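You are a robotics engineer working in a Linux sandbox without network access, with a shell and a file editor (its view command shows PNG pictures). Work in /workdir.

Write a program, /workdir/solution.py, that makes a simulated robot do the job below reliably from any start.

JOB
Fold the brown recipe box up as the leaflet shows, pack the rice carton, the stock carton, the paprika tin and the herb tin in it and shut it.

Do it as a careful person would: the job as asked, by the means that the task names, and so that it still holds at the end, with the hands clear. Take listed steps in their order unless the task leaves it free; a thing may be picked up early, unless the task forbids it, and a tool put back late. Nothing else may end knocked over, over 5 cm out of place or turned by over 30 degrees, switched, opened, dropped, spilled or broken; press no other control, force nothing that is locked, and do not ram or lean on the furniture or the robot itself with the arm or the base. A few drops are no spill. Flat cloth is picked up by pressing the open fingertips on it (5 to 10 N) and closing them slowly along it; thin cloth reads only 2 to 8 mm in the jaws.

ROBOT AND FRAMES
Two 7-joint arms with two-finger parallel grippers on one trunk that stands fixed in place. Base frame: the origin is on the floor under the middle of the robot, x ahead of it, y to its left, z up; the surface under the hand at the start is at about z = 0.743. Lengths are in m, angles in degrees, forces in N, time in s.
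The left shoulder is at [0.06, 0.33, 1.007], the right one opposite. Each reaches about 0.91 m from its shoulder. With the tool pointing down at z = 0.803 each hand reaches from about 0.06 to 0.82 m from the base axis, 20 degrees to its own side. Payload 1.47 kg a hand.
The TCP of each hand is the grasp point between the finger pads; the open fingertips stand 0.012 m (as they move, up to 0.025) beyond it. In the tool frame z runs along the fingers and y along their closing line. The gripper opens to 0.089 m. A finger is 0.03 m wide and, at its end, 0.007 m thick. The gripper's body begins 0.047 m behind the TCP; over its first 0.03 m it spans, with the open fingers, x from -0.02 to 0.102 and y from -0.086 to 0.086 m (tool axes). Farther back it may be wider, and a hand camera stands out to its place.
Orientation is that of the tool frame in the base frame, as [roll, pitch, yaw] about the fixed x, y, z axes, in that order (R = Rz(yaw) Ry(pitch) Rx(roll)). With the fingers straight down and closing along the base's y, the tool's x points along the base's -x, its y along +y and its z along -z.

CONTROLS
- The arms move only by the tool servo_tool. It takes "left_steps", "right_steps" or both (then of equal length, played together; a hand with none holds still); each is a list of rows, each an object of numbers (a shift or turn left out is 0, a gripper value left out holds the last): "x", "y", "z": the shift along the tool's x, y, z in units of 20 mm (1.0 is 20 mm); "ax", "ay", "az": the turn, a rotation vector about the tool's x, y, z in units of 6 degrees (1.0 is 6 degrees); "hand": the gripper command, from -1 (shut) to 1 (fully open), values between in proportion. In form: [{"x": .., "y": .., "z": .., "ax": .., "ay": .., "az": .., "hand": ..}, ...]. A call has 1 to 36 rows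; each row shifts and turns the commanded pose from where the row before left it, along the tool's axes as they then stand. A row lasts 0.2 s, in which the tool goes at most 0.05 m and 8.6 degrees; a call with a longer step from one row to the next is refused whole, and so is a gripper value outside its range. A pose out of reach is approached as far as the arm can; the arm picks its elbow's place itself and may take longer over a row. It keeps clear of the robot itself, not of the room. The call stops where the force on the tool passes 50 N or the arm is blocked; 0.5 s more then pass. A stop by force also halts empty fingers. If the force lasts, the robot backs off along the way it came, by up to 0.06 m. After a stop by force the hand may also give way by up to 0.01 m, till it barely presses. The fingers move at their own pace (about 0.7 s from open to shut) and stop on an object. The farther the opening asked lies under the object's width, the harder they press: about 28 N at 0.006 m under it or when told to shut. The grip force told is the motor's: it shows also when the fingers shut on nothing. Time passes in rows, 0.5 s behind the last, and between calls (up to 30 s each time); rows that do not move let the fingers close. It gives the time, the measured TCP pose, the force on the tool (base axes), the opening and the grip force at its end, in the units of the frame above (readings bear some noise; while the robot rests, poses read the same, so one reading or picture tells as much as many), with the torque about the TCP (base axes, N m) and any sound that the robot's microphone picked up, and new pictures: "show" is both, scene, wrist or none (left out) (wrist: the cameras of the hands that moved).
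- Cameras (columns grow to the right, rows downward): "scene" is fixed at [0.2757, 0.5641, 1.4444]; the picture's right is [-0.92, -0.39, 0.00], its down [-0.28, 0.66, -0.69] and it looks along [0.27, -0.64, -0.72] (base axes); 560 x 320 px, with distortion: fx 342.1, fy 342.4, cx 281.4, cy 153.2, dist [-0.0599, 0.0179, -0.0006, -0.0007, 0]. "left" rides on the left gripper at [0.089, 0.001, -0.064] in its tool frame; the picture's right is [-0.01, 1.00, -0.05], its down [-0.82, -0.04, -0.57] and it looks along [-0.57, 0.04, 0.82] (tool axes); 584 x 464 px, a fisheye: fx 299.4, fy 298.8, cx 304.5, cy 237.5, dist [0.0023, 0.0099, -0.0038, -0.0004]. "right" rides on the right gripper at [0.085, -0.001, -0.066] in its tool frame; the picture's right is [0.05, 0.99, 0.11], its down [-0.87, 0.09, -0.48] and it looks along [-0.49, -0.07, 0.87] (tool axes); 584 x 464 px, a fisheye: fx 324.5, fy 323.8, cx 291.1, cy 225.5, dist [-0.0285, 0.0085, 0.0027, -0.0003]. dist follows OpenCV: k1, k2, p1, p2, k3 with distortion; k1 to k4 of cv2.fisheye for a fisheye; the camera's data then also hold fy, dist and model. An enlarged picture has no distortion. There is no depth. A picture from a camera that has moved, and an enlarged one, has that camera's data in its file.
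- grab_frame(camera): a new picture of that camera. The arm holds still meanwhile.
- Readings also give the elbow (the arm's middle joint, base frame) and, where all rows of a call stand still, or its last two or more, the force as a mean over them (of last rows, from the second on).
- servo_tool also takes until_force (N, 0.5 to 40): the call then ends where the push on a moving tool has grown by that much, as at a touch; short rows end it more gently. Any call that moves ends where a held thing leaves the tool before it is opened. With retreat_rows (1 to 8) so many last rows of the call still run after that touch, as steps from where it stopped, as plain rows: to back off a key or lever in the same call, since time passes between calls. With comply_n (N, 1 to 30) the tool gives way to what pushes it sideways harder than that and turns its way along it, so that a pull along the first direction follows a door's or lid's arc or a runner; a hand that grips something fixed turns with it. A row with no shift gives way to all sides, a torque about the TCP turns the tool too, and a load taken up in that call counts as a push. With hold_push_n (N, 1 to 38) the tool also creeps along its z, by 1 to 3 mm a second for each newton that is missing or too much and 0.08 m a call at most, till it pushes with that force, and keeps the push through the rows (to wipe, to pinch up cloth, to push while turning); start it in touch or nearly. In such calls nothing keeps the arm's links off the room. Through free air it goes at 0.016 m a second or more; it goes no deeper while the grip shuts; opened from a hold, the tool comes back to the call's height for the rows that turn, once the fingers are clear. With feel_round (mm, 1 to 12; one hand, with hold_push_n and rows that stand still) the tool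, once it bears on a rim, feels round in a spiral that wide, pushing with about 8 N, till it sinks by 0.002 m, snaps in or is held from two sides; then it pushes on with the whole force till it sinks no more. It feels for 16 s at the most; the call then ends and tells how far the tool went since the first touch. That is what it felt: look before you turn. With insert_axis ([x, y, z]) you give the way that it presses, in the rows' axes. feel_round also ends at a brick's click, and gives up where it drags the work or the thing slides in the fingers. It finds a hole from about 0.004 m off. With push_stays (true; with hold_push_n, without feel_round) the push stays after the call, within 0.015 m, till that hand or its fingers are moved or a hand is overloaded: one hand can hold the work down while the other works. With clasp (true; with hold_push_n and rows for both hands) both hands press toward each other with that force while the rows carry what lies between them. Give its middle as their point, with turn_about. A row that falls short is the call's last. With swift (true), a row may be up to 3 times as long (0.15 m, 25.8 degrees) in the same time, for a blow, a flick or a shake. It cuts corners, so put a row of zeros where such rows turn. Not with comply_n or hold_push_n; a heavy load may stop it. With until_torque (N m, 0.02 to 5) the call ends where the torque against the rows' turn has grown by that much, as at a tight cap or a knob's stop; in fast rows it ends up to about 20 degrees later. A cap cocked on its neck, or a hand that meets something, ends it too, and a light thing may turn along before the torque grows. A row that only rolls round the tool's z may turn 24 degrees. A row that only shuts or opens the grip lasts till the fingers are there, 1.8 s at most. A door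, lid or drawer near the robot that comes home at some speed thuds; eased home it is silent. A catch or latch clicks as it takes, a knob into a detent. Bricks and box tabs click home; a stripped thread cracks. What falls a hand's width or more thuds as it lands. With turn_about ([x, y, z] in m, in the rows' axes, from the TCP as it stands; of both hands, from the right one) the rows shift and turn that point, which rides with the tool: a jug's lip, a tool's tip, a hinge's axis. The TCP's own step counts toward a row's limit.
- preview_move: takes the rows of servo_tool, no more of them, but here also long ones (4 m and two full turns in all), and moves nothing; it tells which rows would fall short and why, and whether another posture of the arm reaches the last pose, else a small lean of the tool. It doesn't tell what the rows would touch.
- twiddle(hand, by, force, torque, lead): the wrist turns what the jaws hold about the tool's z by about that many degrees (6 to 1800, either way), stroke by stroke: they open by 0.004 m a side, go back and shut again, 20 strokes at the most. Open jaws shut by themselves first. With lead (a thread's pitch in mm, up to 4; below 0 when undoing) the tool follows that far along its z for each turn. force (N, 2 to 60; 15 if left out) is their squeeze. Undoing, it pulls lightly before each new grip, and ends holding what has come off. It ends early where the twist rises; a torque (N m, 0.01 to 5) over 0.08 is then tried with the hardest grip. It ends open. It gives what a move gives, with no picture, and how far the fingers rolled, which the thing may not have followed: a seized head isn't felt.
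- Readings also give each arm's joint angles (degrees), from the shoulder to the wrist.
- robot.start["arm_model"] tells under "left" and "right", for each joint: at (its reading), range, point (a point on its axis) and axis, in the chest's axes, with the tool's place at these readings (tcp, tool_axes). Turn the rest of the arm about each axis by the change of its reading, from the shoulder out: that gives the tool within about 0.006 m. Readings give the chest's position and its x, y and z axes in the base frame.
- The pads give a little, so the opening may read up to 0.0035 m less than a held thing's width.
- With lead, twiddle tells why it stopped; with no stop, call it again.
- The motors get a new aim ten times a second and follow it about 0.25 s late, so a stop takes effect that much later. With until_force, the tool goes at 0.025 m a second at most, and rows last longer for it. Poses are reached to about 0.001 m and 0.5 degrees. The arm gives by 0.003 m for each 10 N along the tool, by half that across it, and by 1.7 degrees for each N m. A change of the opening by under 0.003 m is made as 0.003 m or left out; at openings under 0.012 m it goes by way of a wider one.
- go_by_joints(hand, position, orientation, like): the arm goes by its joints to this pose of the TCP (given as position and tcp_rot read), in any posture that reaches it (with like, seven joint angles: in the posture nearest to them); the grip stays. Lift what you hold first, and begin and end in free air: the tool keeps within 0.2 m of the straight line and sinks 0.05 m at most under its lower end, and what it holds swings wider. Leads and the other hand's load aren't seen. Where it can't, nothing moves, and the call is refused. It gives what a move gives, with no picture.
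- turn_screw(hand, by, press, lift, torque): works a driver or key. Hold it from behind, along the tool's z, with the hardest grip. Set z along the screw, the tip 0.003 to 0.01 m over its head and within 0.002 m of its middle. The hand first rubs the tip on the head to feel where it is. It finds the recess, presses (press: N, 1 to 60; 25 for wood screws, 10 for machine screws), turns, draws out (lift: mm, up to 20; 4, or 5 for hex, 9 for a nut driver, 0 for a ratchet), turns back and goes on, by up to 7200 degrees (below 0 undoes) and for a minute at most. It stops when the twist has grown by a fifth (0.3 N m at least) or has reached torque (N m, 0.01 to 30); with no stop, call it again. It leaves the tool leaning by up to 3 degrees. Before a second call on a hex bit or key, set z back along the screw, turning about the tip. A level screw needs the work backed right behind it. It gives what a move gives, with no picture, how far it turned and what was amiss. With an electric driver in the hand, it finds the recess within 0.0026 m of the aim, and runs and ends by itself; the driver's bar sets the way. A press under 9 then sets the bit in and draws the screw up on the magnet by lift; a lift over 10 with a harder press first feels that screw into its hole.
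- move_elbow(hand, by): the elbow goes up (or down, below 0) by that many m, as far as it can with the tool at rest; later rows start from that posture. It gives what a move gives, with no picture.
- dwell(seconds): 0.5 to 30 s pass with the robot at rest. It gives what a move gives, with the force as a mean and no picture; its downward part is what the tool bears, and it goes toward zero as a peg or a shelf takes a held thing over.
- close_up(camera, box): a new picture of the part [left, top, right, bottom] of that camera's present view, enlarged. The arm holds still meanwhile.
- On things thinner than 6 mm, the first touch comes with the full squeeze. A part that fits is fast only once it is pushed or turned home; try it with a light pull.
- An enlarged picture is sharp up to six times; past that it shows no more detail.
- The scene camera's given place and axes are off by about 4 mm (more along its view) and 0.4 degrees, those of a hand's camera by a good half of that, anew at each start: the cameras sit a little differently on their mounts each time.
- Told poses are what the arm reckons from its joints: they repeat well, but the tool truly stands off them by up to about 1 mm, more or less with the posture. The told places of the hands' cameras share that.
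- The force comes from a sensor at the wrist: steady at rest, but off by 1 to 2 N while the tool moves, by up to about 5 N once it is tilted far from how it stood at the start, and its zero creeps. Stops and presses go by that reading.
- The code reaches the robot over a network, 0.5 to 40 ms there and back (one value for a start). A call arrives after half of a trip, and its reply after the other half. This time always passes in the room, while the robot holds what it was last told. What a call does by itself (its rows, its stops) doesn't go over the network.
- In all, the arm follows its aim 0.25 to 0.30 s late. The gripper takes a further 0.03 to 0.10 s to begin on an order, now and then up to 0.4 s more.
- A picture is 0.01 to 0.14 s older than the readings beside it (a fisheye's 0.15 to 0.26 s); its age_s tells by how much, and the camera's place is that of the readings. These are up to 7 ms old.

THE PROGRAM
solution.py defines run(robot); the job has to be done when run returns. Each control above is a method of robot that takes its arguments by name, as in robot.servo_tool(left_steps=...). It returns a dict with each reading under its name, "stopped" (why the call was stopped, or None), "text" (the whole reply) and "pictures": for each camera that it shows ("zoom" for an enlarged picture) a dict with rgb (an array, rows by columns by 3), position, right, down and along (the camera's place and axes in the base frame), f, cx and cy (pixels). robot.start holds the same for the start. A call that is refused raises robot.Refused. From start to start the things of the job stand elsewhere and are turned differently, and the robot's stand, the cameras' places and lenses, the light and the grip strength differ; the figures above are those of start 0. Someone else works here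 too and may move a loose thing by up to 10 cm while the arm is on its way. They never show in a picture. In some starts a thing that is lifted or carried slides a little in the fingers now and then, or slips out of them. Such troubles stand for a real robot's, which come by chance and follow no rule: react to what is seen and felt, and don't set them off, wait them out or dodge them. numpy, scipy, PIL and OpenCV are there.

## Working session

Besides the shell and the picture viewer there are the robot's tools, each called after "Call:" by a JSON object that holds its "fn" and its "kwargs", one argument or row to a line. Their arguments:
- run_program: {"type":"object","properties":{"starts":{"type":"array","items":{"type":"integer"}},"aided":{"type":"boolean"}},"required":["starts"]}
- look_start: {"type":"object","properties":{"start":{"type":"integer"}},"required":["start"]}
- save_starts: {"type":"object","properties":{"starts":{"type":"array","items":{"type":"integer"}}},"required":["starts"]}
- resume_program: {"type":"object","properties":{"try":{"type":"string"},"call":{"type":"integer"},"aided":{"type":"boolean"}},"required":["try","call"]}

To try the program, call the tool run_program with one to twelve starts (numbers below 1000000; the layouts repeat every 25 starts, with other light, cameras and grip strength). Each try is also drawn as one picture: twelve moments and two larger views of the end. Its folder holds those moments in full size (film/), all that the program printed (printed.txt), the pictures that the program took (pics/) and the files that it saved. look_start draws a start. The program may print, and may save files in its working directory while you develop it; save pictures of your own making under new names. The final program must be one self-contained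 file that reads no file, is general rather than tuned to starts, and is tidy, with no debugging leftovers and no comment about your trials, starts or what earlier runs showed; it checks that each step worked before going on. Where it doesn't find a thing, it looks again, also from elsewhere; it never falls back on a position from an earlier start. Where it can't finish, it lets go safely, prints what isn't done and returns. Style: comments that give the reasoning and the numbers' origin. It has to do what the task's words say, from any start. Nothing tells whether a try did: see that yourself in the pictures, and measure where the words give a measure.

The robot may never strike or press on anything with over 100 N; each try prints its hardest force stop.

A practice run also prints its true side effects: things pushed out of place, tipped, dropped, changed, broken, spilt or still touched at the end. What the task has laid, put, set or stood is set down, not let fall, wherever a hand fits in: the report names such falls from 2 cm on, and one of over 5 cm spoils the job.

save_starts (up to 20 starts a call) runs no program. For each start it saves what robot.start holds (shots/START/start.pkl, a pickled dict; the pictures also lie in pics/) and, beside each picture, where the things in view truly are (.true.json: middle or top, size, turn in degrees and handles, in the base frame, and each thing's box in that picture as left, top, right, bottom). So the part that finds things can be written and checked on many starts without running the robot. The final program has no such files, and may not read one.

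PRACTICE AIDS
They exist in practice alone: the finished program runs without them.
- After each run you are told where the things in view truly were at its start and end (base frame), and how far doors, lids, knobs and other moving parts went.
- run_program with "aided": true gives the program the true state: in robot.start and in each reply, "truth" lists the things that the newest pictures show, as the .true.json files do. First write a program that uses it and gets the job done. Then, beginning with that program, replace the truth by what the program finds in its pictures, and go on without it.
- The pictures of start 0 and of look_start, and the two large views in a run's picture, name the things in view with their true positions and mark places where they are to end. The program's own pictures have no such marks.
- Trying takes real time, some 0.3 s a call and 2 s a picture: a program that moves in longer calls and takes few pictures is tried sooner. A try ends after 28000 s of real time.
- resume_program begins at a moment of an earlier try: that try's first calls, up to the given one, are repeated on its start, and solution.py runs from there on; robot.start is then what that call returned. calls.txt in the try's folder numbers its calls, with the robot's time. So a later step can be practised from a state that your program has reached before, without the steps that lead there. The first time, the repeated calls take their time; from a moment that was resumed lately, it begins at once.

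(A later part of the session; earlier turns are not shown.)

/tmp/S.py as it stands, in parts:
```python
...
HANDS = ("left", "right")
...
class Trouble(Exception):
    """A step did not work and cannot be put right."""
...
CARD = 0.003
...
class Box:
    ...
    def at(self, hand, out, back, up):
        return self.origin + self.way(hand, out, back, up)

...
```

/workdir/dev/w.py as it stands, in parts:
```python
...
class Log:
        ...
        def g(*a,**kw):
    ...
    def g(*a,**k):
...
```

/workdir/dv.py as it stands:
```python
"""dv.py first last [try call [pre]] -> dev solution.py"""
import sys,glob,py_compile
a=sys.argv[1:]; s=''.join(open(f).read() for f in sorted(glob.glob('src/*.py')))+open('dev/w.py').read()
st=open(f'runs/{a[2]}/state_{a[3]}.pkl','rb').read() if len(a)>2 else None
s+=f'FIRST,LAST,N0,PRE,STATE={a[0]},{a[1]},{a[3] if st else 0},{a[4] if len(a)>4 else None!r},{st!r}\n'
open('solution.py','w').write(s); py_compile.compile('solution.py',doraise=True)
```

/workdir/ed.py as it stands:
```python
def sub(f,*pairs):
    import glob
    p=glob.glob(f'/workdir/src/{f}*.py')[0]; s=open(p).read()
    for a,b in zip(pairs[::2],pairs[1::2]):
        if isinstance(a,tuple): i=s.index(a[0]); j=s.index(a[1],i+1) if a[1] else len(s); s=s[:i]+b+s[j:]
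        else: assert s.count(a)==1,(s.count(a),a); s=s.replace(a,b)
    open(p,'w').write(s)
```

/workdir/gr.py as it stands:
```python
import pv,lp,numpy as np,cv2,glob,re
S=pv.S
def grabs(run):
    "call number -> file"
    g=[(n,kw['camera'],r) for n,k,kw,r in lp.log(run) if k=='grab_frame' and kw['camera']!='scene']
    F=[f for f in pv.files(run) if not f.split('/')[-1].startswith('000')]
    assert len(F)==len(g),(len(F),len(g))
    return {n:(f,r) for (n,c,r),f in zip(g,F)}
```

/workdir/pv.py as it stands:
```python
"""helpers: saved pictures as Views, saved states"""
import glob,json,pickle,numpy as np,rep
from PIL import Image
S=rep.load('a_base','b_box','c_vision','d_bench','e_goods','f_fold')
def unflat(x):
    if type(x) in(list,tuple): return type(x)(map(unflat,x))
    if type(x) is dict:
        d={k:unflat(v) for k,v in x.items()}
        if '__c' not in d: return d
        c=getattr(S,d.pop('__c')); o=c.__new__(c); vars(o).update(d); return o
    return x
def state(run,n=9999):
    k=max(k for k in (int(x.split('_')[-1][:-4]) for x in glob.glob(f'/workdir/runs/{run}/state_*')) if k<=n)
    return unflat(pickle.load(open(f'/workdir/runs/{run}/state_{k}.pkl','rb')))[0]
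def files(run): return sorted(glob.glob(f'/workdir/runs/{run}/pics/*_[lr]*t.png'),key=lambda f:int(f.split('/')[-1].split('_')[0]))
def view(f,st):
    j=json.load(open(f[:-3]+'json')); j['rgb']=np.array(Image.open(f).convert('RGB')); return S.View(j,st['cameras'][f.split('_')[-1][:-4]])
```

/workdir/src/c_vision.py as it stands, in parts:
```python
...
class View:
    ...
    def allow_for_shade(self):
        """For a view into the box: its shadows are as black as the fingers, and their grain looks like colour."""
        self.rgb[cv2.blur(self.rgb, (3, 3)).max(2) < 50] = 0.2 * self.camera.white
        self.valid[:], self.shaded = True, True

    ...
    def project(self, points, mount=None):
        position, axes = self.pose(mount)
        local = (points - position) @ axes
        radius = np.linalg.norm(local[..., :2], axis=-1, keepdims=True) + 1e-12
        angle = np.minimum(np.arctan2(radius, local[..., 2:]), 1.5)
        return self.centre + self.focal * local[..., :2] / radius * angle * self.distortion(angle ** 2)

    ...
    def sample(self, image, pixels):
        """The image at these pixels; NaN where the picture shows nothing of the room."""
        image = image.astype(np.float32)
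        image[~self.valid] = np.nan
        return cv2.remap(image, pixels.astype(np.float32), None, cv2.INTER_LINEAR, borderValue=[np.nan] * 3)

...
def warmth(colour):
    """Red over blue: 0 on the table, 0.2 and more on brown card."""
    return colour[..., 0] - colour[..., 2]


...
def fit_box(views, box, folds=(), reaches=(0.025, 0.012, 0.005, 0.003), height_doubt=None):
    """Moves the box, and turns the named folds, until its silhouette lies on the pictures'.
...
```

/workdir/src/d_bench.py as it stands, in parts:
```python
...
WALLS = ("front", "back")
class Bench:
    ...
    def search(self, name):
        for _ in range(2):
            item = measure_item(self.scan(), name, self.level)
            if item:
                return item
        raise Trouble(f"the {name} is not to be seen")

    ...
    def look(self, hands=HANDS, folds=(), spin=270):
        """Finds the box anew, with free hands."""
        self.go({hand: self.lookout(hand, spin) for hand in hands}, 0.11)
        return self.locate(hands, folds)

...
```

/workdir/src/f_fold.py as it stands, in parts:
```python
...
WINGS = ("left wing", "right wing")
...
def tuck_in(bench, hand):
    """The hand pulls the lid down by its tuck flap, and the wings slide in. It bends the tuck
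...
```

View /tmp/m.png

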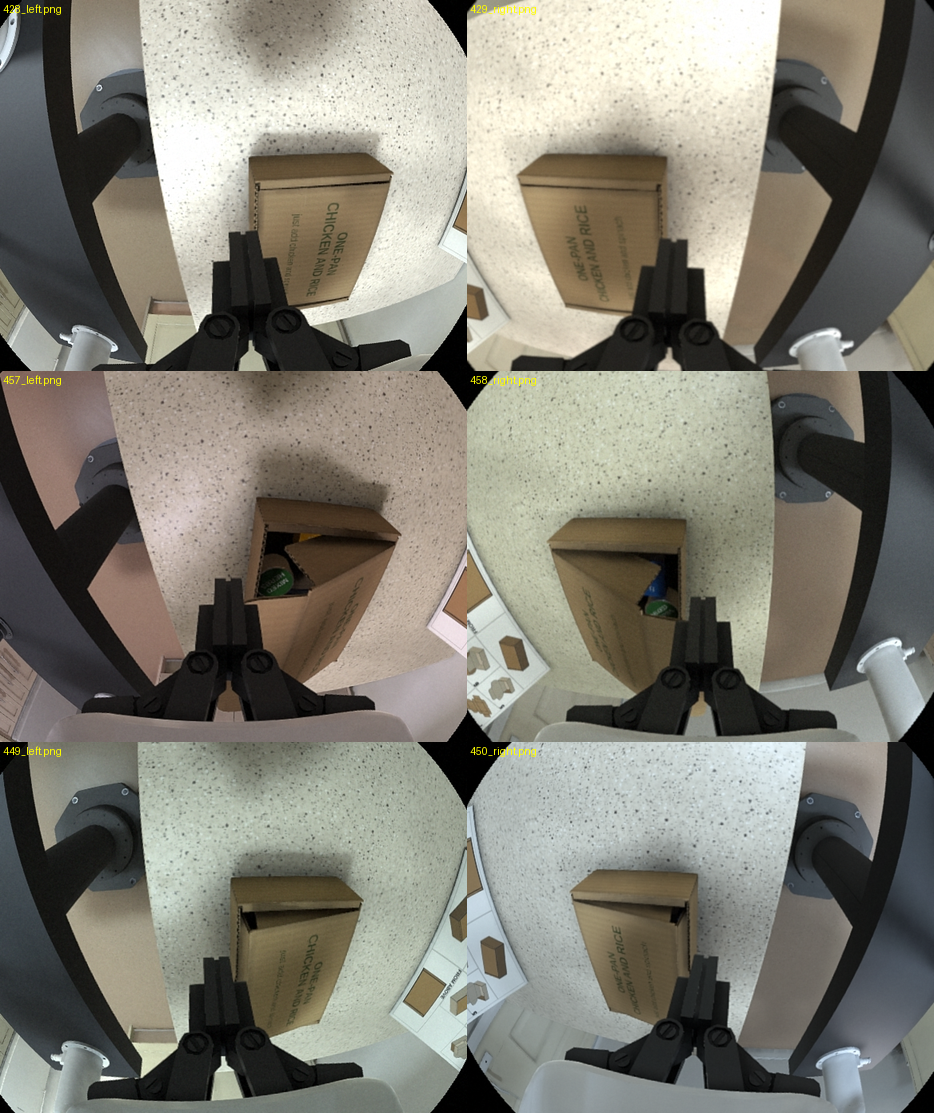

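```bash
cd /workdir && cat > ls.py <<'E'
import gr,pv,glob,re,sys,numpy as np
S=pv.S
def gap(box,views):
    out=[]
    for hand,view in zip(S.HANDS,views):
        P=np.array([[box.at(hand,box.length/2-o,b-box.width/2,box.height+S.CARD) for o in np.linspace(0.016,0.036,11)] for b in np.linspace(0.008,0.028,11)])
        px=view.project(P); view.allow_for_shade()
        c=view.sample(view.colour,px); w=S.warmth(c)
        out.append((round(float(np.mean((w>0.15)&(c[...,1]>-1.5)&(abs(c[...,0]-c[...,1]-0.45*w)<0.15))),2),np.round(np.percentile(c[...,1],[10,50,90]),1),np.round(np.median(w),2)))
    return out
for d in sorted(glob.glob('runs/05[1-6]*')):
    r=d[5:]
    try: L=open(d+'/dev.txt').read(); g=gr.grabs(r)
    except Exception: continue
    m=re.search(r'\[(\d+) \d+s\] > tuck_in',L)
    if not m: continue
    ks=[k for k in sorted(g) if k>int(m[1])]
    for a,b in list(zip(ks[::2],ks[1::2]))[:2]:
        st=pv.state(r,a); V=[pv.view(g[k][0],st) for k in (a,b)]
        box=st['box']; box.folds.update(S.SHUT,front=90,back=90); box,sh=S.fit_box(V,box)
        T={t['name'][17:]:round(t['now']) for k in (a,b) for t in g[k][1].get('truth') or [] if 'now' in t}
        print(r,a,T.get('lid'),T.get('tuck flap'),round(sh,2),*[f'{x[0]} {x[1]} {x[2]:.2f}' for x in gap(box,V)])
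E
python ls.py
```

```text
051_start200 400 None 98 0.91 0.75 [-1.5 -0.9 -0.3] 0.36 0.74 [-1.5 -1.  -0.8] 0.42
051_start201 357 56 21 0.83 0.1 [-1.5 -1.5 -1.3] -0.02 0.23 [-1.5 -1.5 -1. ] -0.01
051_start201 381 57 22 0.85 0.1 [-1.5 -1.5 -1.4] -0.02 0.21 [-1.5 -1.5 -1.1] -0.01
051_start202 370 None None 0.89 1.0 [-0.7 -0.7 -0.6] 0.44 1.0 [-0.6 -0.6 -0.5] 0.41
051_start203 382 None None 0.98 1.0 [-0.5 -0.5 -0.4] 0.36 1.0 [-0.8 -0.8 -0.8] 0.43
051_start204 362 None None 0.99 1.0 [-0.4 -0.4 -0.3] 0.35 1.0 [-0.7 -0.7 -0.7] 0.41
051_start206 382 None None 0.95 1.0 [-0.7 -0.6 -0.6] 0.30 1.0 [-0.8 -0.8 -0.7] 0.36
051_start222 374 None None 1.0 1.0 [-0.4 -0.4 -0.4] 0.35 1.0 [-0.9 -0.8 -0.8] 0.38
051_start223 418 91 None 0.96 1.0 [-0.3 -0.3 -0.3] 0.30 1.0 [-0.5 -0.5 -0.5] 0.37
056_start207 369 92 88 1.0 1.0 [-0.5 -0.5 -0.4] 0.36 1.0 [-0.8 -0.7 -0.7] 0.34
056_start211 365 92 None 0.96 1.0 [-0.5 -0.5 -0.4] 0.35 1.0 [-0.9 -0.9 -0.7] 0.41
056_start213 412 91 None 0.99 1.0 [-0.4 -0.3 -0.3] 0.31 1.0 [-0.7 -0.7 -0.6] 0.36
056_start214 411 None None 1.0 1.0 [-0.4 -0.4 -0.3] 0.33 1.0 [-0.7 -0.7 -0.6] 0.32
056_start215 427 None None 0.95 1.0 [-0.4 -0.3 -0.3] 0.31 1.0 [-0.6 -0.5 -0.4] 0.35
056_start216 379 None None 0.99 1.0 [-0.4 -0.4 -0.4] 0.33 1.0 [-0.8 -0.8 -0.7] 0.39
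056_start216 404 None None 0.99 1.0 [-0.4 -0.4 -0.4] 0.33 1.0 [-0.8 -0.7 -0.7] 0.39
056_start217 378 None None 0.97 1.0 [-0.4 -0.4 -0.4] 0.31 1.0 [-0.6 -0.5 -0.5] 0.33
056_start219 389 None None 0.97 1.0 [-0.6 -0.6 -0.5] 0.40 1.0 [-0.8 -0.8 -0.7] 0.40
056_start221 423 None None 0.98 1.0 [-0.6 -0.5 -0.5] 0.34 1.0 [-0.6 -0.6 -0.5] 0.32
```

```bash
cd /workdir && python - <<'E'
from ed import sub
sub('f_',("# The lid is shut, held ajar",None),'''def lid_cover(bench):
    """The share of the box's two front corners at which the cameras see card at the rim's height,
    and not the dark inside or the goods: all of it under a shut lid, little under one that has sprung up."""
    bench.box.folds.update(front=90, back=90, lid=91, tuck=88)
    box, shares = bench.look(), []
    for hand, view in zip(HANDS, bench.latest[-2:]):
        corner = np.array([[box.at(hand, box.length / 2 - 0.016 - inward, back + 0.008 - box.width / 2, box.height + CARD)
                            for inward in np.linspace(0, 0.02, 11)] for back in np.linspace(0, 0.02, 11)])
        view.allow_for_shade()
        colour = view.sample(view.colour, view.project(corner))
        # Brown lies about as far above green in red as below it in blue.
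        brown = np.abs(colour[..., 0] - colour[..., 1] - 0.45 * warmth(colour)) < 0.15
        shares.append(np.mean(brown & (warmth(colour) > 0.15)))
    return np.mean(shares)


def shut_lid(bench):
    hand = "left" if bench.look(folds=WALLS + WINGS).origin[1] > 0 else "right"
    for _ in range(3):
        felt_level = tuck_in(bench, hand)
        cover = lid_cover(bench)
        if felt_level and cover > 0.85:
            return
        if cover > 0.5:
            raise Trouble("the lid stays ajar")
        # With its tuck outside, the lid springs back to this angle.
        bench.box.folds.update(lid=55, tuck=50)
    raise Trouble("the tuck flap does not go in")
''')
E
python dv.py 0 7
```

```text
(no output)
```

Call:
{"fn": "run_program", "kwargs": {
  "starts": [208,212,218,220,224,230,234,235,241,225,226,227],
  "aided": true
}}

```text
start 208: the program ran to its end; ended at 419 s after 207 calls; force stops 0; side effects: none; picture: runs/060_start208/film.png
truly, at the start (base frame, m): brown recipe box middle [0.587, -0.031, 0.745], turned -58.0 degrees; rice carton middle [0.538, -0.268, 0.757], turned 98.0 degrees; brown recipe box inside top [0.591, -0.029, 0.746], turned -58.0 degrees; stock carton middle [0.568, 0.329, 0.756], turned 96.0 degrees; paprika tin middle [0.77, -0.277, 0.759], turned -96.0 degrees; herb tin middle [0.721, 0.26, 0.759], turned -110.0 degrees; brown recipe box left back ear middle [0.596, 0.132, 0.745], turned to 0.0 degrees (shut 90.0, open 0.0); brown recipe box left lid wing middle [0.686, 0.169, 0.745], turned to 0.0 degrees (shut 90.0, open 0.0); brown recipe box left inner wall middle [0.481, 0.138, 0.745], turned to 0.0 degrees (shut 90.0, open 0.0); brown recipe box left wall top middle [0.498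, 0.111, 0.745], turned to 0.0 degrees (shut 90.0, open 0.0); brown recipe box left outer wall middle [0.515, 0.084, 0.745], turned to 0.0 degrees (shut 90.0, open 0.0); brown recipe box lid middle [0.748, 0.069, 0.745], turned to 0.0 degrees (shut 90.0, open 0.0); brown recipe box back wall middle [0.668, 0.02, 0.745], turned to -0.0 degrees (shut 90.0, open 0.0); brown recipe box left front ear middle [0.436, 0.032, 0.745], turned to -0.0 degrees (shut 90.0, open 0.0); brown recipe box tuck flap middle [0.824, 0.117, 0.745], turned to -0.0 degrees (shut 90.0, open 0.0); brown recipe box front wall middle [0.507, -0.082, 0.745], turned to 0.0 degrees (shut 90.0, open 0.0)
truly, at the end (base frame, m): brown recipe box middle [0.511, 0.025, 0.745], turned -94.0 degrees; rice carton middle [0.571, -0.313, 0.757], turned 87.0 degrees; brown recipe box inside top [0.515, 0.025, 0.746], turned -94.0 degrees; stock carton middle [0.574, 0.344, 0.756], turned 42.0 degrees; paprika tin middle [0.77, -0.277, 0.759], turned -96.0 degrees; herb tin middle [0.721, 0.26, 0.759], turned -110.0 degrees; brown recipe box right lid wing middle [0.57, -0.096, 0.869], turned to 9.9 degrees (shut 90.0, open 0.0); brown recipe box left lid wing middle [0.589, 0.138, 0.869], turned to 0.0 degrees (shut 90.0, open 0.0); brown recipe box right inner wall middle [0.504, -0.091, 0.807], turned to 70.8 degrees (shut 90.0, open 0.0); brown recipe box left wall top middle [0.518, 0.13, 0.802], turned to 94.0 degrees (shut 90.0, open 0.0); brown recipe box right wall top middle [0.502, -0.117, 0.794], turned to 35.9 degrees (shut 90.0, open 0.0); brown recipe box left inner wall middle [0.518, 0.126, 0.774], turned to 85.3 degrees (shut 90.0, open 0.0); brown recipe box lid middle [0.582, 0.021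, 0.867], turned to 0.1 degrees (shut 90.0, open 0.0); brown recipe box left outer wall middle [0.519, 0.133, 0.774], turned to 89.5 degrees (shut 90.0, open 0.0); brown recipe box left front ear middle [0.481, 0.132, 0.773], turned to 89.6 degrees (shut 90.0, open 0.0); brown recipe box right front ear middle [0.467, -0.075, 0.773], turned to 91.1 degrees (shut 90.0, open 0.0)
truly, parts that move: brown recipe box left back ear turns from 90 (shut) to 0 (open) degrees: 0 at the start, -0.2 to 146.2 on the way, 89.6 at the end; brown recipe box left lid wing turns from 90 (shut) to 0 (open) degrees: 0 at the start, 0 to 0 on the way, 0 at the end; brown recipe box left inner wall turns from 90 (shut) to 0 (open) degrees: 0 at the start, 0 to 108.9 on the way, 85.3 at the end; brown recipe box left wall top turns from 90 (shut) to 0 (open) degrees: 0 at the start, 0 to 94 on the way, 94 at the end; brown recipe box left outer wall turns from 90 (shut) to 0 (open) degrees: 0 at the start, 0 to 90.7 on the way, 89.5 at the end; brown recipe box lid turns from 90 (shut) to 0 (open) degrees: 0 at the start, 0 to 8.8 on the way, 0.1 at the end; brown recipe box back wall turns from 90 (shut) to 0 (open) degrees: -0 at the start, -0.7 to 133.7 on the way, 83.3 at the end; brown recipe box left front ear turns from 90 (shut) to 0 (open) degrees: -0 at the start, -0 to 165.6 on the way, 89.6 at the end
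Stopped: the tabs of the right side wall are not in their slots. Not done: rolling the side walls in, packing the goods, folding the lid's wings, shutting the lid.

start 212: the program ran to its end; ended at 807 s after 436 calls; force stops 0; side effects: none; picture: runs/060_start212/film.png
truly, at the start (base frame, m): brown recipe box middle [0.565, 0.113, 0.739], turned 179.0 degrees; rice carton middle [0.49, 0.329, 0.753], turned -106.0 degrees; brown recipe box inside top [0.565, 0.109, 0.741], turned 179.0 degrees; stock carton middle [0.689, -0.267, 0.752], turned -142.0 degrees; paprika tin middle [0.432, -0.278, 0.752], turned -108.0 degrees; herb tin middle [0.66, 0.269, 0.752], turned -114.0 degrees; brown recipe box right front ear middle [0.428, 0.216, 0.739], turned to -0.0 degrees (shut 90.0, open 0.0); brown recipe box right lid wing middle [0.443, -0.088, 0.739], turned to 0.0 degrees (shut 90.0, open 0.0); brown recipe box right wall top middle [0.395, 0.116, 0.739], turned to 0.0 degrees (shut 90.0, open 0.0); brown recipe box right inner wall middle [0.364, 0.117, 0.739], turned to -0.0 degrees (shut 90.0, open 0.0); brown recipe box right outer wall middle [0.427, 0.116, 0.739], turned to -0.0 degrees (shut 90.0, open 0.0); brown recipe box right back ear middle [0.425, 0.015, 0.739], turned to 0.0 degrees (shut 90.0, open 0.0); brown recipe box front wall middle [0.566, 0.215, 0.739], turned to 0.0 degrees (shut 90.0, open 0.0); brown recipe box lid middle [0.561, -0.089, 0.739], turned to 0.0 degrees (shut 90.0, open 0.0); brown recipe box tuck flap middle [0.559, -0.185, 0.739], turned to 0.0 degrees (shut 90.0, open 0.0); brown recipe box back wall middle [0.563, 0.011, 0.739], turned to -0.0 degrees (shut 90.0, open 0.0)
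truly, at the end (base frame, m): brown recipe box right wall top middle [0.484, -0.079, 0.796], turned to 91.4 degrees (shut 90.0, open 0.0); brown recipe box left wall top middle [0.507, 0.131, 0.796], turned to 93.7 degrees (shut 90.0, open 0.0); brown recipe box right lid wing middle [0.486, -0.07, 0.773], turned to 90.9 degrees (shut 90.0, open 0.0); brown recipe box left lid wing middle [0.506, 0.121, 0.773], turned to 94.9 degrees (shut 90.0, open 0.0); brown recipe box right outer wall middle [0.484, -0.082, 0.768], turned to 89.5 degrees (shut 90.0, open 0.0); brown recipe box left outer wall middle [0.507, 0.134, 0.768], turned to 89.5 degrees (shut 90.0, open 0.0); brown recipe box right inner wall middle [0.485, -0.075, 0.768], turned to 87.9 degrees (shut 90.0, open 0.0); brown recipe box left inner wall middle [0.506, 0.127, 0.768], turned to 85.6 degrees (shut 90.0, open 0.0); brown recipe box front wall middle [0.422, 0.034, 0.768], turned to 89.5 degrees (shut 90.0, open 0.0); brown recipe box tuck flap middle [0.426, 0.034, 0.767], turned to 88.0 degrees (shut 90.0, open 0.0); brown recipe box lid middle [0.497, 0.026, 0.794], turned to 91.5 degrees (shut 90.0, open 0.0); brown recipe box back wall middle [0.568, 0.018, 0.768], turned to 90.4 degrees (shut 90.0, open 0.0)
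truly, parts that move: brown recipe box right front ear turns from 90 (shut) to 0 (open) degrees: -0 at the start, -0 to 164.7 on the way, 89.6 at the end; brown recipe box right lid wing turns from 90 (shut) to 0 (open) degrees: 0 at the start, 0 to 172 on the way, 90.9 at the end; brown recipe box right wall top turns from 90 (shut) to 0 (open) degrees: 0 at the start, 0 to 92.6 on the way, 91.4 at the end; brown recipe box right inner wall turns from 90 (shut) to 0 (open) degrees: -0 at the start, -0 to 109.1 on the way, 87.9 at the end; brown recipe box right outer wall turns from 90 (shut) to 0 (open) degrees: -0 at the start, -0.2 to 90.5 on the way, 89.5 at the end; brown recipe box right back ear turns from 90 (shut) to 0 (open) degrees: 0 at the start, -0.1 to 146.7 on the way, 89.6 at the end; brown recipe box front wall turns from 90 (shut) to 0 (open) degrees: 0 at the start, -4.8 to 124.5 on the way, 89.5 at the end; brown recipe box lid turns from 90 (shut) to 0 (open) degrees: 0 at the start, -1.5 to 91.5 on the way, 91.5 at the end
The box is folded, packed and shut.

start 218: the program ran to its end; ended at 746 s after 368 calls; force stops 0; side effects: none; picture: runs/060_start218/film.png
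truly, at the start (base frame, m): brown recipe box middle [0.549, 0.08, 0.733], turned -86.0 degrees; rice carton middle [0.517, -0.217, 0.747], turned -61.0 degrees; brown recipe box inside top [0.553, 0.08, 0.735], turned -86.0 degrees; stock carton middle [0.479, 0.361, 0.745], turned -88.0 degrees; paprika tin middle [0.706, 0.281, 0.747], turned -65.0 degrees; herb tin middle [0.717, -0.196, 0.747], turned -107.0 degrees; brown recipe box left front ear middle [0.444, 0.212, 0.733], turned to -0.0 degrees (shut 90.0, open 0.0); brown recipe box left wall top middle [0.537, 0.254, 0.733], turned to 0.0 degrees (shut 90.0, open 0.0); brown recipe box left outer wall middle [0.539, 0.221, 0.733], turned to 0.0 degrees (shut 90.0, open 0.0); brown recipe box left inner wall middle [0.535, 0.286, 0.733], turned to 0.0 degrees (shut 90.0, open 0.0); brown recipe box right front ear middle [0.462, -0.065, 0.733], turned to -0.0 degrees (shut 90.0, open 0.0); brown recipe box front wall middle [0.452, 0.073, 0.733], turned to 0.0 degrees (shut 90.0, open 0.0); brown recipe box right inner wall middle [0.562, -0.127, 0.733], turned to 0.0 degrees (shut 90.0, open 0.0); brown recipe box right wall top middle [0.56, -0.094, 0.733], turned to 0.0 degrees (shut 90.0, open 0.0); brown recipe box right outer wall middle [0.558, -0.061, 0.733], turned to 0.0 degrees (shut 90.0, open 0.0); brown recipe box left back ear middle [0.636, 0.224, 0.733], turned to 0.0 degrees (shut 90.0, open 0.0)
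truly, at the end (base frame, m): brown recipe box right wall top middle [0.505, -0.064, 0.793], turned to 91.4 degrees (shut 90.0, open 0.0); brown recipe box left wall top middle [0.475, 0.151, 0.792], turned to 93.2 degrees (shut 90.0, open 0.0); brown recipe box right lid wing middle [0.504, -0.054, 0.768], turned to 95.0 degrees (shut 90.0, open 0.0); brown recipe box left lid wing middle [0.476, 0.142, 0.768], turned to 92.0 degrees (shut 90.0, open 0.0); brown recipe box right outer wall middle [0.506, -0.068, 0.763], turned to 89.5 degrees (shut 90.0, open 0.0); brown recipe box left outer wall middle [0.474, 0.154, 0.763], turned to 89.6 degrees (shut 90.0, open 0.0); brown recipe box right inner wall middle [0.505, -0.061, 0.763], turned to 87.9 degrees (shut 90.0, open 0.0); brown recipe box left inner wall middle [0.475, 0.147, 0.763], turned to 86.1 degrees (shut 90.0, open 0.0); brown recipe box front wall middle [0.422, 0.033, 0.763], turned to 89.4 degrees (shut 90.0, open 0.0); brown recipe box lid middle [0.491, 0.043, 0.79], turned to 91.3 degrees (shut 90.0, open 0.0); brown recipe box tuck flap middle [0.426, 0.034, 0.762], turned to 88.2 degrees (shut 90.0, open 0.0); brown recipe box back wall middle [0.557, 0.053, 0.763], turned to 90.7 degrees (shut 90.0, open 0.0)
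truly, parts that move: brown recipe box left front ear turns from 90 (shut) to 0 (open) degrees: -0 at the start, -0 to 166.4 on the way, 89.6 at the end; brown recipe box left wall top turns from 90 (shut) to 0 (open) degrees: 0 at the start, 0 to 98.4 on the way, 93.2 at the end; brown recipe box left outer wall turns from 90 (shut) to 0 (open) degrees: 0 at the start, 0 to 90.5 on the way, 89.6 at the end; brown recipe box left inner wall turns from 90 (shut) to 0 (open) degrees: 0 at the start, 0 to 109.1 on the way, 86.1 at the end; brown recipe box right front ear turns from 90 (shut) to 0 (open) degrees: -0 at the start, -0 to 164.3 on the way, 89.6 at the end; brown recipe box front wall turns from 90 (shut) to 0 (open) degrees: 0 at the start, -4.1 to 126.5 on the way, 89.4 at the end; brown recipe box right inner wall turns from 90 (shut) to 0 (open) degrees: 0 at the start, 0 to 109.7 on the way, 87.9 at the end; brown recipe box right wall top turns from 90 (shut) to 0 (open) degrees: 0 at the start, 0 to 93.6 on the way, 91.4 at the end
The box is folded, packed and shut.

start 220: the program ran to its end; ended at 760 s after 389 calls; force stops 0; side effects: none; picture: runs/060_start220/film.png
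truly, at the start (base frame, m): brown recipe box middle [0.544, 0.076, 0.735], turned -116.0 degrees; rice carton middle [0.546, 0.364, 0.748], turned -93.0 degrees; brown recipe box inside top [0.548, 0.074, 0.737], turned -116.0 degrees; stock carton middle [0.543, -0.259, 0.747], turned -106.0 degrees; paprika tin middle [0.704, 0.325, 0.748], turned -89.0 degrees; herb tin middle [0.725, -0.21, 0.748], turned -55.0 degrees; brown recipe box right inner wall middle [0.454, -0.111, 0.735], turned to 0.0 degrees (shut 90.0, open 0.0); brown recipe box right wall top middle [0.469, -0.08, 0.735], turned to 0.0 degrees (shut 90.0, open 0.0); brown recipe box right outer wall middle [0.484, -0.048, 0.735], turned to 0.0 degrees (shut 90.0, open 0.0); brown recipe box right back ear middle [0.572, -0.084, 0.735], turned to 0.0 degrees (shut 90.0, open 0.0); brown recipe box left front ear middle [0.516, 0.236, 0.735], turned to -0.0 degrees (shut 90.0, open 0.0); brown recipe box right front ear middle [0.402, -0.001, 0.735], turned to -0.0 degrees (shut 90.0, open 0.0); brown recipe box right lid wing middle [0.665, -0.114, 0.735], turned to 0.0 degrees (shut 90.0, open 0.0); brown recipe box left wall top middle [0.619, 0.232, 0.735], turned to 0.0 degrees (shut 90.0, open 0.0); brown recipe box left outer wall middle [0.604, 0.2, 0.735], turned to 0.0 degrees (shut 90.0, open 0.0); brown recipe box left inner wall middle [0.634, 0.263, 0.735], turned to 0.0 degrees (shut 90.0, open 0.0)
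truly, at the end (base frame, m): brown recipe box right wall top middle [0.488, -0.058, 0.798], turned to 92.4 degrees (shut 90.0, open 0.0); brown recipe box left wall top middle [0.496, 0.148, 0.798], turned to 93.0 degrees (shut 90.0, open 0.0); brown recipe box right lid wing middle [0.488, -0.047, 0.773], turned to 95.5 degrees (shut 90.0, open 0.0); brown recipe box left lid wing middle [0.496, 0.138, 0.773], turned to 94.9 degrees (shut 90.0, open 0.0); brown recipe box right outer wall middle [0.488, -0.061, 0.767], turned to 89.6 degrees (shut 90.0, open 0.0); brown recipe box right inner wall middle [0.488, -0.054, 0.767], turned to 87.0 degrees (shut 90.0, open 0.0); brown recipe box left outer wall middle [0.496, 0.152, 0.767], turned to 89.6 degrees (shut 90.0, open 0.0); brown recipe box left inner wall middle [0.496, 0.144, 0.767], turned to 86.3 degrees (shut 90.0, open 0.0); brown recipe box lid middle [0.493, 0.045, 0.796], turned to 91.5 degrees (shut 90.0, open 0.0); brown recipe box front wall middle [0.428, 0.048, 0.767], turned to 89.6 degrees (shut 90.0, open 0.0); brown recipe box tuck flap middle [0.431, 0.048, 0.766], turned to 88.1 degrees (shut 90.0, open 0.0); brown recipe box back wall middle [0.556, 0.043, 0.767], turned to 90.6 degrees (shut 90.0, open 0.0)
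truly, parts that move: brown recipe box right inner wall turns from 90 (shut) to 0 (open) degrees: 0 at the start, 0 to 108.7 on the way, 87 at the end; brown recipe box right wall top turns from 90 (shut) to 0 (open) degrees: 0 at the start, 0 to 97.8 on the way, 92.4 at the end; brown recipe box right outer wall turns from 90 (shut) to 0 (open) degrees: 0 at the start, 0 to 90.4 on the way, 89.6 at the end; brown recipe box right back ear turns from 90 (shut) to 0 (open) degrees: 0 at the start, -0.1 to 142.1 on the way, 89.6 at the end; brown recipe box left front ear turns from 90 (shut) to 0 (open) degrees: -0 at the start, -0 to 166.9 on the way, 89.6 at the end; brown recipe box right front ear turns from 90 (shut) to 0 (open) degrees: -0 at the start, -0 to 167.4 on the way, 89.6 at the end; brown recipe box right lid wing turns from 90 (shut) to 0 (open) degrees: 0 at the start, 0 to 171.3 on the way, 95.5 at the end; brown recipe box left wall top turns from 90 (shut) to 0 (open) degrees: 0 at the start, 0 to 96.5 on the way, 93 at the end
The box is folded, packed and shut.

start 224: the program ran to its end; ended at 769 s after 395 calls; force stops 0; side effects: none; picture: runs/060_start224/film.png
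truly, at the start (base frame, m): brown recipe box middle [0.54, -0.01, 0.74], turned -92.0 degrees; rice carton middle [0.478, 0.331, 0.754], turned -102.0 degrees; brown recipe box inside top [0.544, -0.01, 0.742], turned -92.0 degrees; stock carton middle [0.523, -0.268, 0.751], turned -84.0 degrees; paprika tin middle [0.677, 0.293, 0.753], turned -62.0 degrees; herb tin middle [0.773, -0.233, 0.753], turned -84.0 degrees; brown recipe box right front ear middle [0.437, -0.138, 0.74], turned to -0.0 degrees (shut 90.0, open 0.0); brown recipe box left front ear middle [0.445, 0.125, 0.74], turned to -0.0 degrees (shut 90.0, open 0.0); brown recipe box right wall top middle [0.534, -0.181, 0.74], turned to 0.0 degrees (shut 90.0, open 0.0); brown recipe box right inner wall middle [0.533, -0.215, 0.74], turned to 0.0 degrees (shut 90.0, open 0.0); brown recipe box right outer wall middle [0.536, -0.146, 0.74], turned to 0.0 degrees (shut 90.0, open 0.0); brown recipe box left wall top middle [0.545, 0.161, 0.74], turned to 0.0 degrees (shut 90.0, open 0.0); brown recipe box left inner wall middle [0.546, 0.196, 0.74], turned to 0.0 degrees (shut 90.0, open 0.0); brown recipe box left outer wall middle [0.544, 0.126, 0.74], turned to 0.0 degrees (shut 90.0, open 0.0); brown recipe box front wall middle [0.44, -0.006, 0.74], turned to 0.0 degrees (shut 90.0, open 0.0); brown recipe box right back ear middle [0.634, -0.144, 0.74], turned to 0.0 degrees (shut 90.0, open 0.0)
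truly, at the end (base frame, m): brown recipe box right wall top middle [0.506, -0.083, 0.803], turned to 92.2 degrees (shut 90.0, open 0.0); brown recipe box left wall top middle [0.491, 0.119, 0.803], turned to 93.6 degrees (shut 90.0, open 0.0); brown recipe box right lid wing middle [0.505, -0.073, 0.778], turned to 95.1 degrees (shut 90.0, open 0.0); brown recipe box left lid wing middle [0.492, 0.11, 0.777], turned to 92.1 degrees (shut 90.0, open 0.0); brown recipe box right outer wall middle [0.506, -0.086, 0.772], turned to 89.6 degrees (shut 90.0, open 0.0); brown recipe box right inner wall middle [0.506, -0.079, 0.772], turned to 87.1 degrees (shut 90.0, open 0.0); brown recipe box left outer wall middle [0.491, 0.122, 0.772], turned to 89.6 degrees (shut 90.0, open 0.0); brown recipe box left inner wall middle [0.492, 0.115, 0.772], turned to 85.7 degrees (shut 90.0, open 0.0); brown recipe box lid middle [0.5, 0.018, 0.801], turned to 91.5 degrees (shut 90.0, open 0.0); brown recipe box front wall middle [0.43, 0.013, 0.772], turned to 89.6 degrees (shut 90.0, open 0.0); brown recipe box tuck flap middle [0.433, 0.013, 0.771], turned to 88.1 degrees (shut 90.0, open 0.0); brown recipe box back wall middle [0.566, 0.023, 0.772], turned to 90.5 degrees (shut 90.0, open 0.0)
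truly, parts that move: brown recipe box right front ear turns from 90 (shut) to 0 (open) degrees: -0 at the start, -0 to 165.3 on the way, 89.6 at the end; brown recipe box left front ear turns from 90 (shut) to 0 (open) degrees: -0 at the start, -0 to 165.1 on the way, 89.6 at the end; brown recipe box right wall top turns from 90 (shut) to 0 (open) degrees: 0 at the start, 0 to 97.9 on the way, 92.2 at the end; brown recipe box right inner wall turns from 90 (shut) to 0 (open) degrees: 0 at the start, 0 to 108.6 on the way, 87.1 at the end; brown recipe box right outer wall turns from 90 (shut) to 0 (open) degrees: 0 at the start, 0 to 90.4 on the way, 89.6 at the end; brown recipe box left wall top turns from 90 (shut) to 0 (open) degrees: 0 at the start, 0 to 97.3 on the way, 93.6 at the end; brown recipe box left inner wall turns from 90 (shut) to 0 (open) degrees: 0 at the start, 0 to 108.9 on the way, 85.7 at the end; brown recipe box left outer wall turns from 90 (shut) to 0 (open) degrees: 0 at the start, -0.2 to 90.7 on the way, 89.6 at the end
The box is folded, packed and shut.

start 230: the program ran to its end; ended at 440 s after 217 calls; force stops 0; side effects: none; picture: runs/060_start230/film.png
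truly, at the start (base frame, m): brown recipe box middle [0.492, 0.041, 0.751], turned -71.0 degrees; rice carton middle [0.46, 0.352, 0.765], turned -86.0 degrees; brown recipe box inside top [0.496, 0.043, 0.752], turned -71.0 degrees; stock carton middle [0.439, -0.187, 0.763], turned -104.0 degrees; paprika tin middle [0.621, 0.356, 0.763], turned -42.0 degrees; herb tin middle [0.667, -0.185, 0.763], turned -99.0 degrees; brown recipe box left inner wall middle [0.422, 0.24, 0.751], turned to 0.0 degrees (shut 90.0, open 0.0); brown recipe box left wall top middle [0.434, 0.206, 0.751], turned to 0.0 degrees (shut 90.0, open 0.0); brown recipe box left outer wall middle [0.446, 0.171, 0.751], turned to 0.0 degrees (shut 90.0, open 0.0); brown recipe box left back ear middle [0.542, 0.197, 0.751], turned to 0.0 degrees (shut 90.0, open 0.0); brown recipe box right front ear middle [0.442, -0.115, 0.751], turned to -0.0 degrees (shut 90.0, open 0.0); brown recipe box right outer wall middle [0.537, -0.089, 0.751], turned to 0.0 degrees (shut 90.0, open 0.0); brown recipe box left front ear middle [0.355, 0.132, 0.751], turned to -0.0 degrees (shut 90.0, open 0.0); brown recipe box right wall top middle [0.549, -0.123, 0.751], turned to 0.0 degrees (shut 90.0, open 0.0); brown recipe box left lid wing middle [0.642, 0.219, 0.751], turned to 0.0 degrees (shut 90.0, open 0.0); brown recipe box front wall middle [0.398, 0.008, 0.751], turned to 0.0 degrees (shut 90.0, open 0.0)
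truly, at the end (base frame, m): brown recipe box middle [0.483, 0.047, 0.751], turned -83.0 degrees; rice carton middle [0.432, 0.402, 0.765], turned -85.0 degrees; brown recipe box inside top [0.487, 0.048, 0.752], turned -83.0 degrees; stock carton middle [0.716, -0.12, 0.763], turned -129.0 degrees; paprika tin middle [0.621, 0.356, 0.763], turned -42.0 degrees; herb tin middle [0.667, -0.185, 0.763], turned -99.0 degrees; brown recipe box left lid wing middle [0.537, 0.172, 0.885], turned to 9.4 degrees (shut 90.0, open 0.0); brown recipe box right lid wing middle [0.568, -0.062, 0.885], turned to 0.0 degrees (shut 90.0, open 0.0); brown recipe box right inner wall middle [0.496, -0.067, 0.823], turned to 66.6 degrees (shut 90.0, open 0.0); brown recipe box left wall top middle [0.472, 0.147, 0.818], turned to 91.9 degrees (shut 90.0, open 0.0); brown recipe box right wall top middle [0.5, -0.097, 0.807], turned to 38.9 degrees (shut 90.0, open 0.0); brown recipe box lid middle [0.554, 0.055, 0.883], turned to -0.1 degrees (shut 90.0, open 0.0); brown recipe box tuck flap middle [0.558, 0.056, 0.978], turned to -0.0 degrees (shut 90.0, open 0.0); brown recipe box left inner wall middle [0.472, 0.143, 0.785], turned to 87.5 degrees (shut 90.0, open 0.0); brown recipe box left outer wall middle [0.471, 0.151, 0.785], turned to 89.6 degrees (shut 90.0, open 0.0); brown recipe box left front ear middle [0.434, 0.143, 0.784], turned to 89.6 degrees (shut 90.0, open 0.0)
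truly, parts that move: brown recipe box left inner wall turns from 90 (shut) to 0 (open) degrees: 0 at the start, 0 to 109.8 on the way, 87.5 at the end; brown recipe box left wall top turns from 90 (shut) to 0 (open) degrees: 0 at the start, 0 to 92.5 on the way, 91.9 at the end; brown recipe box left outer wall turns from 90 (shut) to 0 (open) degrees: 0 at the start, 0 to 90.4 on the way, 89.6 at the end; brown recipe box left back ear turns from 90 (shut) to 0 (open) degrees: 0 at the start, 0 to 145.7 on the way, 89.6 at the end; brown recipe box right front ear turns from 90 (shut) to 0 (open) degrees: -0 at the start, -0 to 163.5 on the way, 105.4 at the end; brown recipe box right outer wall turns from 90 (shut) to 0 (open) degrees: 0 at the start, 0 to 90.4 on the way, 55 at the end; brown recipe box left front ear turns from 90 (shut) to 0 (open) degrees: -0 at the start, -0 to 164.6 on the way, 89.6 at the end; brown recipe box right wall top turns from 90 (shut) to 0 (open) degrees: 0 at the start, 0 to 72.7 on the way, 38.9 at the end
Stopped: the tabs of the right side wall are not in their slots. Not done: rolling the side walls in, packing the goods, folding the lid's wings, shutting the lid.

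start 234: the program ran to its end; ended at 865 s after 422 calls; force stops 0; side effects: none; picture: runs/060_start234/film.png
truly, at the start (base frame, m): brown recipe box middle [0.55, -0.055, 0.74], turned -100.0 degrees; rice carton middle [0.606, 0.207, 0.754], turned -107.0 degrees; brown recipe box inside top [0.554, -0.055, 0.742], turned -100.0 degrees; stock carton middle [0.714, -0.392, 0.752], turned 128.0 degrees; paprika tin middle [0.53, -0.419, 0.753], turned -84.0 degrees; herb tin middle [0.792, 0.104, 0.753], turned -112.0 degrees; brown recipe box left inner wall middle [0.584, 0.145, 0.74], turned to 0.0 degrees (shut 90.0, open 0.0); brown recipe box left wall top middle [0.578, 0.11, 0.74], turned to 0.0 degrees (shut 90.0, open 0.0); brown recipe box left outer wall middle [0.572, 0.075, 0.74], turned to 0.0 degrees (shut 90.0, open 0.0); brown recipe box left front ear middle [0.473, 0.086, 0.74], turned to -0.0 degrees (shut 90.0, open 0.0); brown recipe box left back ear middle [0.67, 0.052, 0.74], turned to 0.0 degrees (shut 90.0, open 0.0); brown recipe box right front ear middle [0.43, -0.161, 0.74], turned to -0.0 degrees (shut 90.0, open 0.0); brown recipe box right inner wall middle [0.516, -0.254, 0.74], turned to 0.0 degrees (shut 90.0, open 0.0); brown recipe box right wall top middle [0.522, -0.219, 0.74], turned to 0.0 degrees (shut 90.0, open 0.0); brown recipe box front wall middle [0.45, -0.037, 0.74], turned to 0.0 degrees (shut 90.0, open 0.0); brown recipe box right outer wall middle [0.528, -0.184, 0.74], turned to 0.0 degrees (shut 90.0, open 0.0)
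truly, at the end (base frame, m): brown recipe box left wall top middle [0.549, 0.041, 0.806], turned to 93.4 degrees (shut 90.0, open 0.0); brown recipe box right wall top middle [0.521, -0.147, 0.806], turned to 92.8 degrees (shut 90.0, open 0.0); brown recipe box left lid wing middle [0.547, 0.031, 0.779], turned to 94.1 degrees (shut 90.0, open 0.0); brown recipe box right lid wing middle [0.523, -0.137, 0.779], turned to 93.1 degrees (shut 90.0, open 0.0); brown recipe box left outer wall middle [0.549, 0.045, 0.773], turned to 89.6 degrees (shut 90.0, open 0.0); brown recipe box right outer wall middle [0.521, -0.15, 0.773], turned to 89.6 degrees (shut 90.0, open 0.0); brown recipe box left inner wall middle [0.548, 0.037, 0.773], turned to 85.9 degrees (shut 90.0, open 0.0); brown recipe box right inner wall middle [0.522, -0.143, 0.773], turned to 86.5 degrees (shut 90.0, open 0.0); brown recipe box lid middle [0.536, -0.053, 0.803], turned to 91.5 degrees (shut 90.0, open 0.0); brown recipe box front wall middle [0.467, -0.043, 0.773], turned to 89.5 degrees (shut 90.0, open 0.0); brown recipe box tuck flap middle [0.47, -0.043, 0.772], turned to 88.1 degrees (shut 90.0, open 0.0); brown recipe box back wall middle [0.603, -0.063, 0.773], turned to 90.5 degrees (shut 90.0, open 0.0)
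truly, parts that move: brown recipe box left inner wall turns from 90 (shut) to 0 (open) degrees: 0 at the start, 0 to 109.7 on the way, 85.9 at the end; brown recipe box left wall top turns from 90 (shut) to 0 (open) degrees: 0 at the start, 0 to 98.2 on the way, 93.4 at the end; brown recipe box left outer wall turns from 90 (shut) to 0 (open) degrees: 0 at the start, 0 to 90.4 on the way, 89.6 at the end; brown recipe box left front ear turns from 90 (shut) to 0 (open) degrees: -0 at the start, -0 to 163.6 on the way, 89.6 at the end; brown recipe box left back ear turns from 90 (shut) to 0 (open) degrees: 0 at the start, -0.1 to 146.3 on the way, 89.6 at the end; brown recipe box right front ear turns from 90 (shut) to 0 (open) degrees: -0 at the start, -0 to 164.4 on the way, 89.6 at the end; brown recipe box right inner wall turns from 90 (shut) to 0 (open) degrees: 0 at the start, -2.6 to 110.1 on the way, 86.5 at the end; brown recipe box right wall top turns from 90 (shut) to 0 (open) degrees: 0 at the start, -3 to 94.3 on the way, 92.8 at the end
The box is folded, packed and shut.

start 235: the program ran to its end; ended at 838 s after 405 calls; force stops 0; side effects: none; picture: runs/060_start235/film.png
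truly, at the start (base frame, m): brown recipe box middle [0.531, 0.068, 0.745], turned -86.0 degrees; rice carton middle [0.547, 0.368, 0.76], turned -101.0 degrees; brown recipe box inside top [0.535, 0.069, 0.747], turned -86.0 degrees; stock carton middle [0.545, -0.247, 0.758], turned -93.0 degrees; paprika tin middle [0.702, 0.361, 0.759], turned -104.0 degrees; herb tin middle [0.736, -0.183, 0.759], turned -104.0 degrees; brown recipe box left front ear middle [0.416, 0.2, 0.745], turned to -0.0 degrees (shut 90.0, open 0.0); brown recipe box right front ear middle [0.438, -0.079, 0.745], turned to -0.0 degrees (shut 90.0, open 0.0); brown recipe box left outer wall middle [0.52, 0.212, 0.745], turned to 0.0 degrees (shut 90.0, open 0.0); brown recipe box left wall top middle [0.517, 0.248, 0.745], turned to 0.0 degrees (shut 90.0, open 0.0); brown recipe box right wall top middle [0.545, -0.111, 0.745], turned to 0.0 degrees (shut 90.0, open 0.0); brown recipe box left inner wall middle [0.514, 0.283, 0.745], turned to 0.0 degrees (shut 90.0, open 0.0); brown recipe box right outer wall middle [0.542, -0.075, 0.745], turned to 0.0 degrees (shut 90.0, open 0.0); brown recipe box front wall middle [0.426, 0.06, 0.745], turned to 0.0 degrees (shut 90.0, open 0.0); brown recipe box right inner wall middle [0.547, -0.146, 0.745], turned to 0.0 degrees (shut 90.0, open 0.0); brown recipe box left back ear middle [0.624, 0.216, 0.745], turned to 0.0 degrees (shut 90.0, open 0.0)
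truly, at the end (base frame, m): brown recipe box left wall top middle [0.514, 0.148, 0.811], turned to 93.2 degrees (shut 90.0, open 0.0); brown recipe box right wall top middle [0.529, -0.067, 0.811], turned to 92.9 degrees (shut 90.0, open 0.0); brown recipe box left lid wing middle [0.515, 0.138, 0.784], turned to 94.8 degrees (shut 90.0, open 0.0); brown recipe box right lid wing middle [0.528, -0.056, 0.784], turned to 95.0 degrees (shut 90.0, open 0.0); brown recipe box left outer wall middle [0.514, 0.151, 0.778], turned to 89.6 degrees (shut 90.0, open 0.0); brown recipe box left inner wall middle [0.514, 0.144, 0.778], turned to 86.1 degrees (shut 90.0, open 0.0); brown recipe box right outer wall middle [0.529, -0.07, 0.778], turned to 89.6 degrees (shut 90.0, open 0.0); brown recipe box right inner wall middle [0.529, -0.063, 0.778], turned to 86.5 degrees (shut 90.0, open 0.0); brown recipe box lid middle [0.523, 0.041, 0.809], turned to 91.5 degrees (shut 90.0, open 0.0); brown recipe box front wall middle [0.449, 0.036, 0.778], turned to 89.4 degrees (shut 90.0, open 0.0); brown recipe box tuck flap middle [0.452, 0.036, 0.777], turned to 88.1 degrees (shut 90.0, open 0.0); brown recipe box back wall middle [0.594, 0.046, 0.778], turned to 90.4 degrees (shut 90.0, open 0.0)
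truly, parts that move: brown recipe box left front ear turns from 90 (shut) to 0 (open) degrees: -0 at the start, -0 to 163.2 on the way, 89.6 at the end; brown recipe box right front ear turns from 90 (shut) to 0 (open) degrees: -0 at the start, -0 to 163.1 on the way, 89.6 at the end; brown recipe box left outer wall turns from 90 (shut) to 0 (open) degrees: 0 at the start, -0.2 to 90.4 on the way, 89.6 at the end; brown recipe box left wall top turns from 90 (shut) to 0 (open) degrees: 0 at the start, 0 to 98.3 on the way, 93.2 at the end; brown recipe box right wall top turns from 90 (shut) to 0 (open) degrees: 0 at the start, 0 to 97.4 on the way, 92.9 at the end; brown recipe box left inner wall turns from 90 (shut) to 0 (open) degrees: 0 at the start, 0 to 110.1 on the way, 86.1 at the end; brown recipe box right outer wall turns from 90 (shut) to 0 (open) degrees: 0 at the start, 0 to 90.4 on the way, 89.6 at the end; brown recipe box front wall turns from 90 (shut) to 0 (open) degrees: 0 at the start, -5.6 to 126.6 on the way, 89.4 at the end
The box is folded, packed and shut.

start 241: the program ran to its end; ended at 745 s after 367 calls; force stops 0; side effects: none; picture: runs/060_start241/film.png
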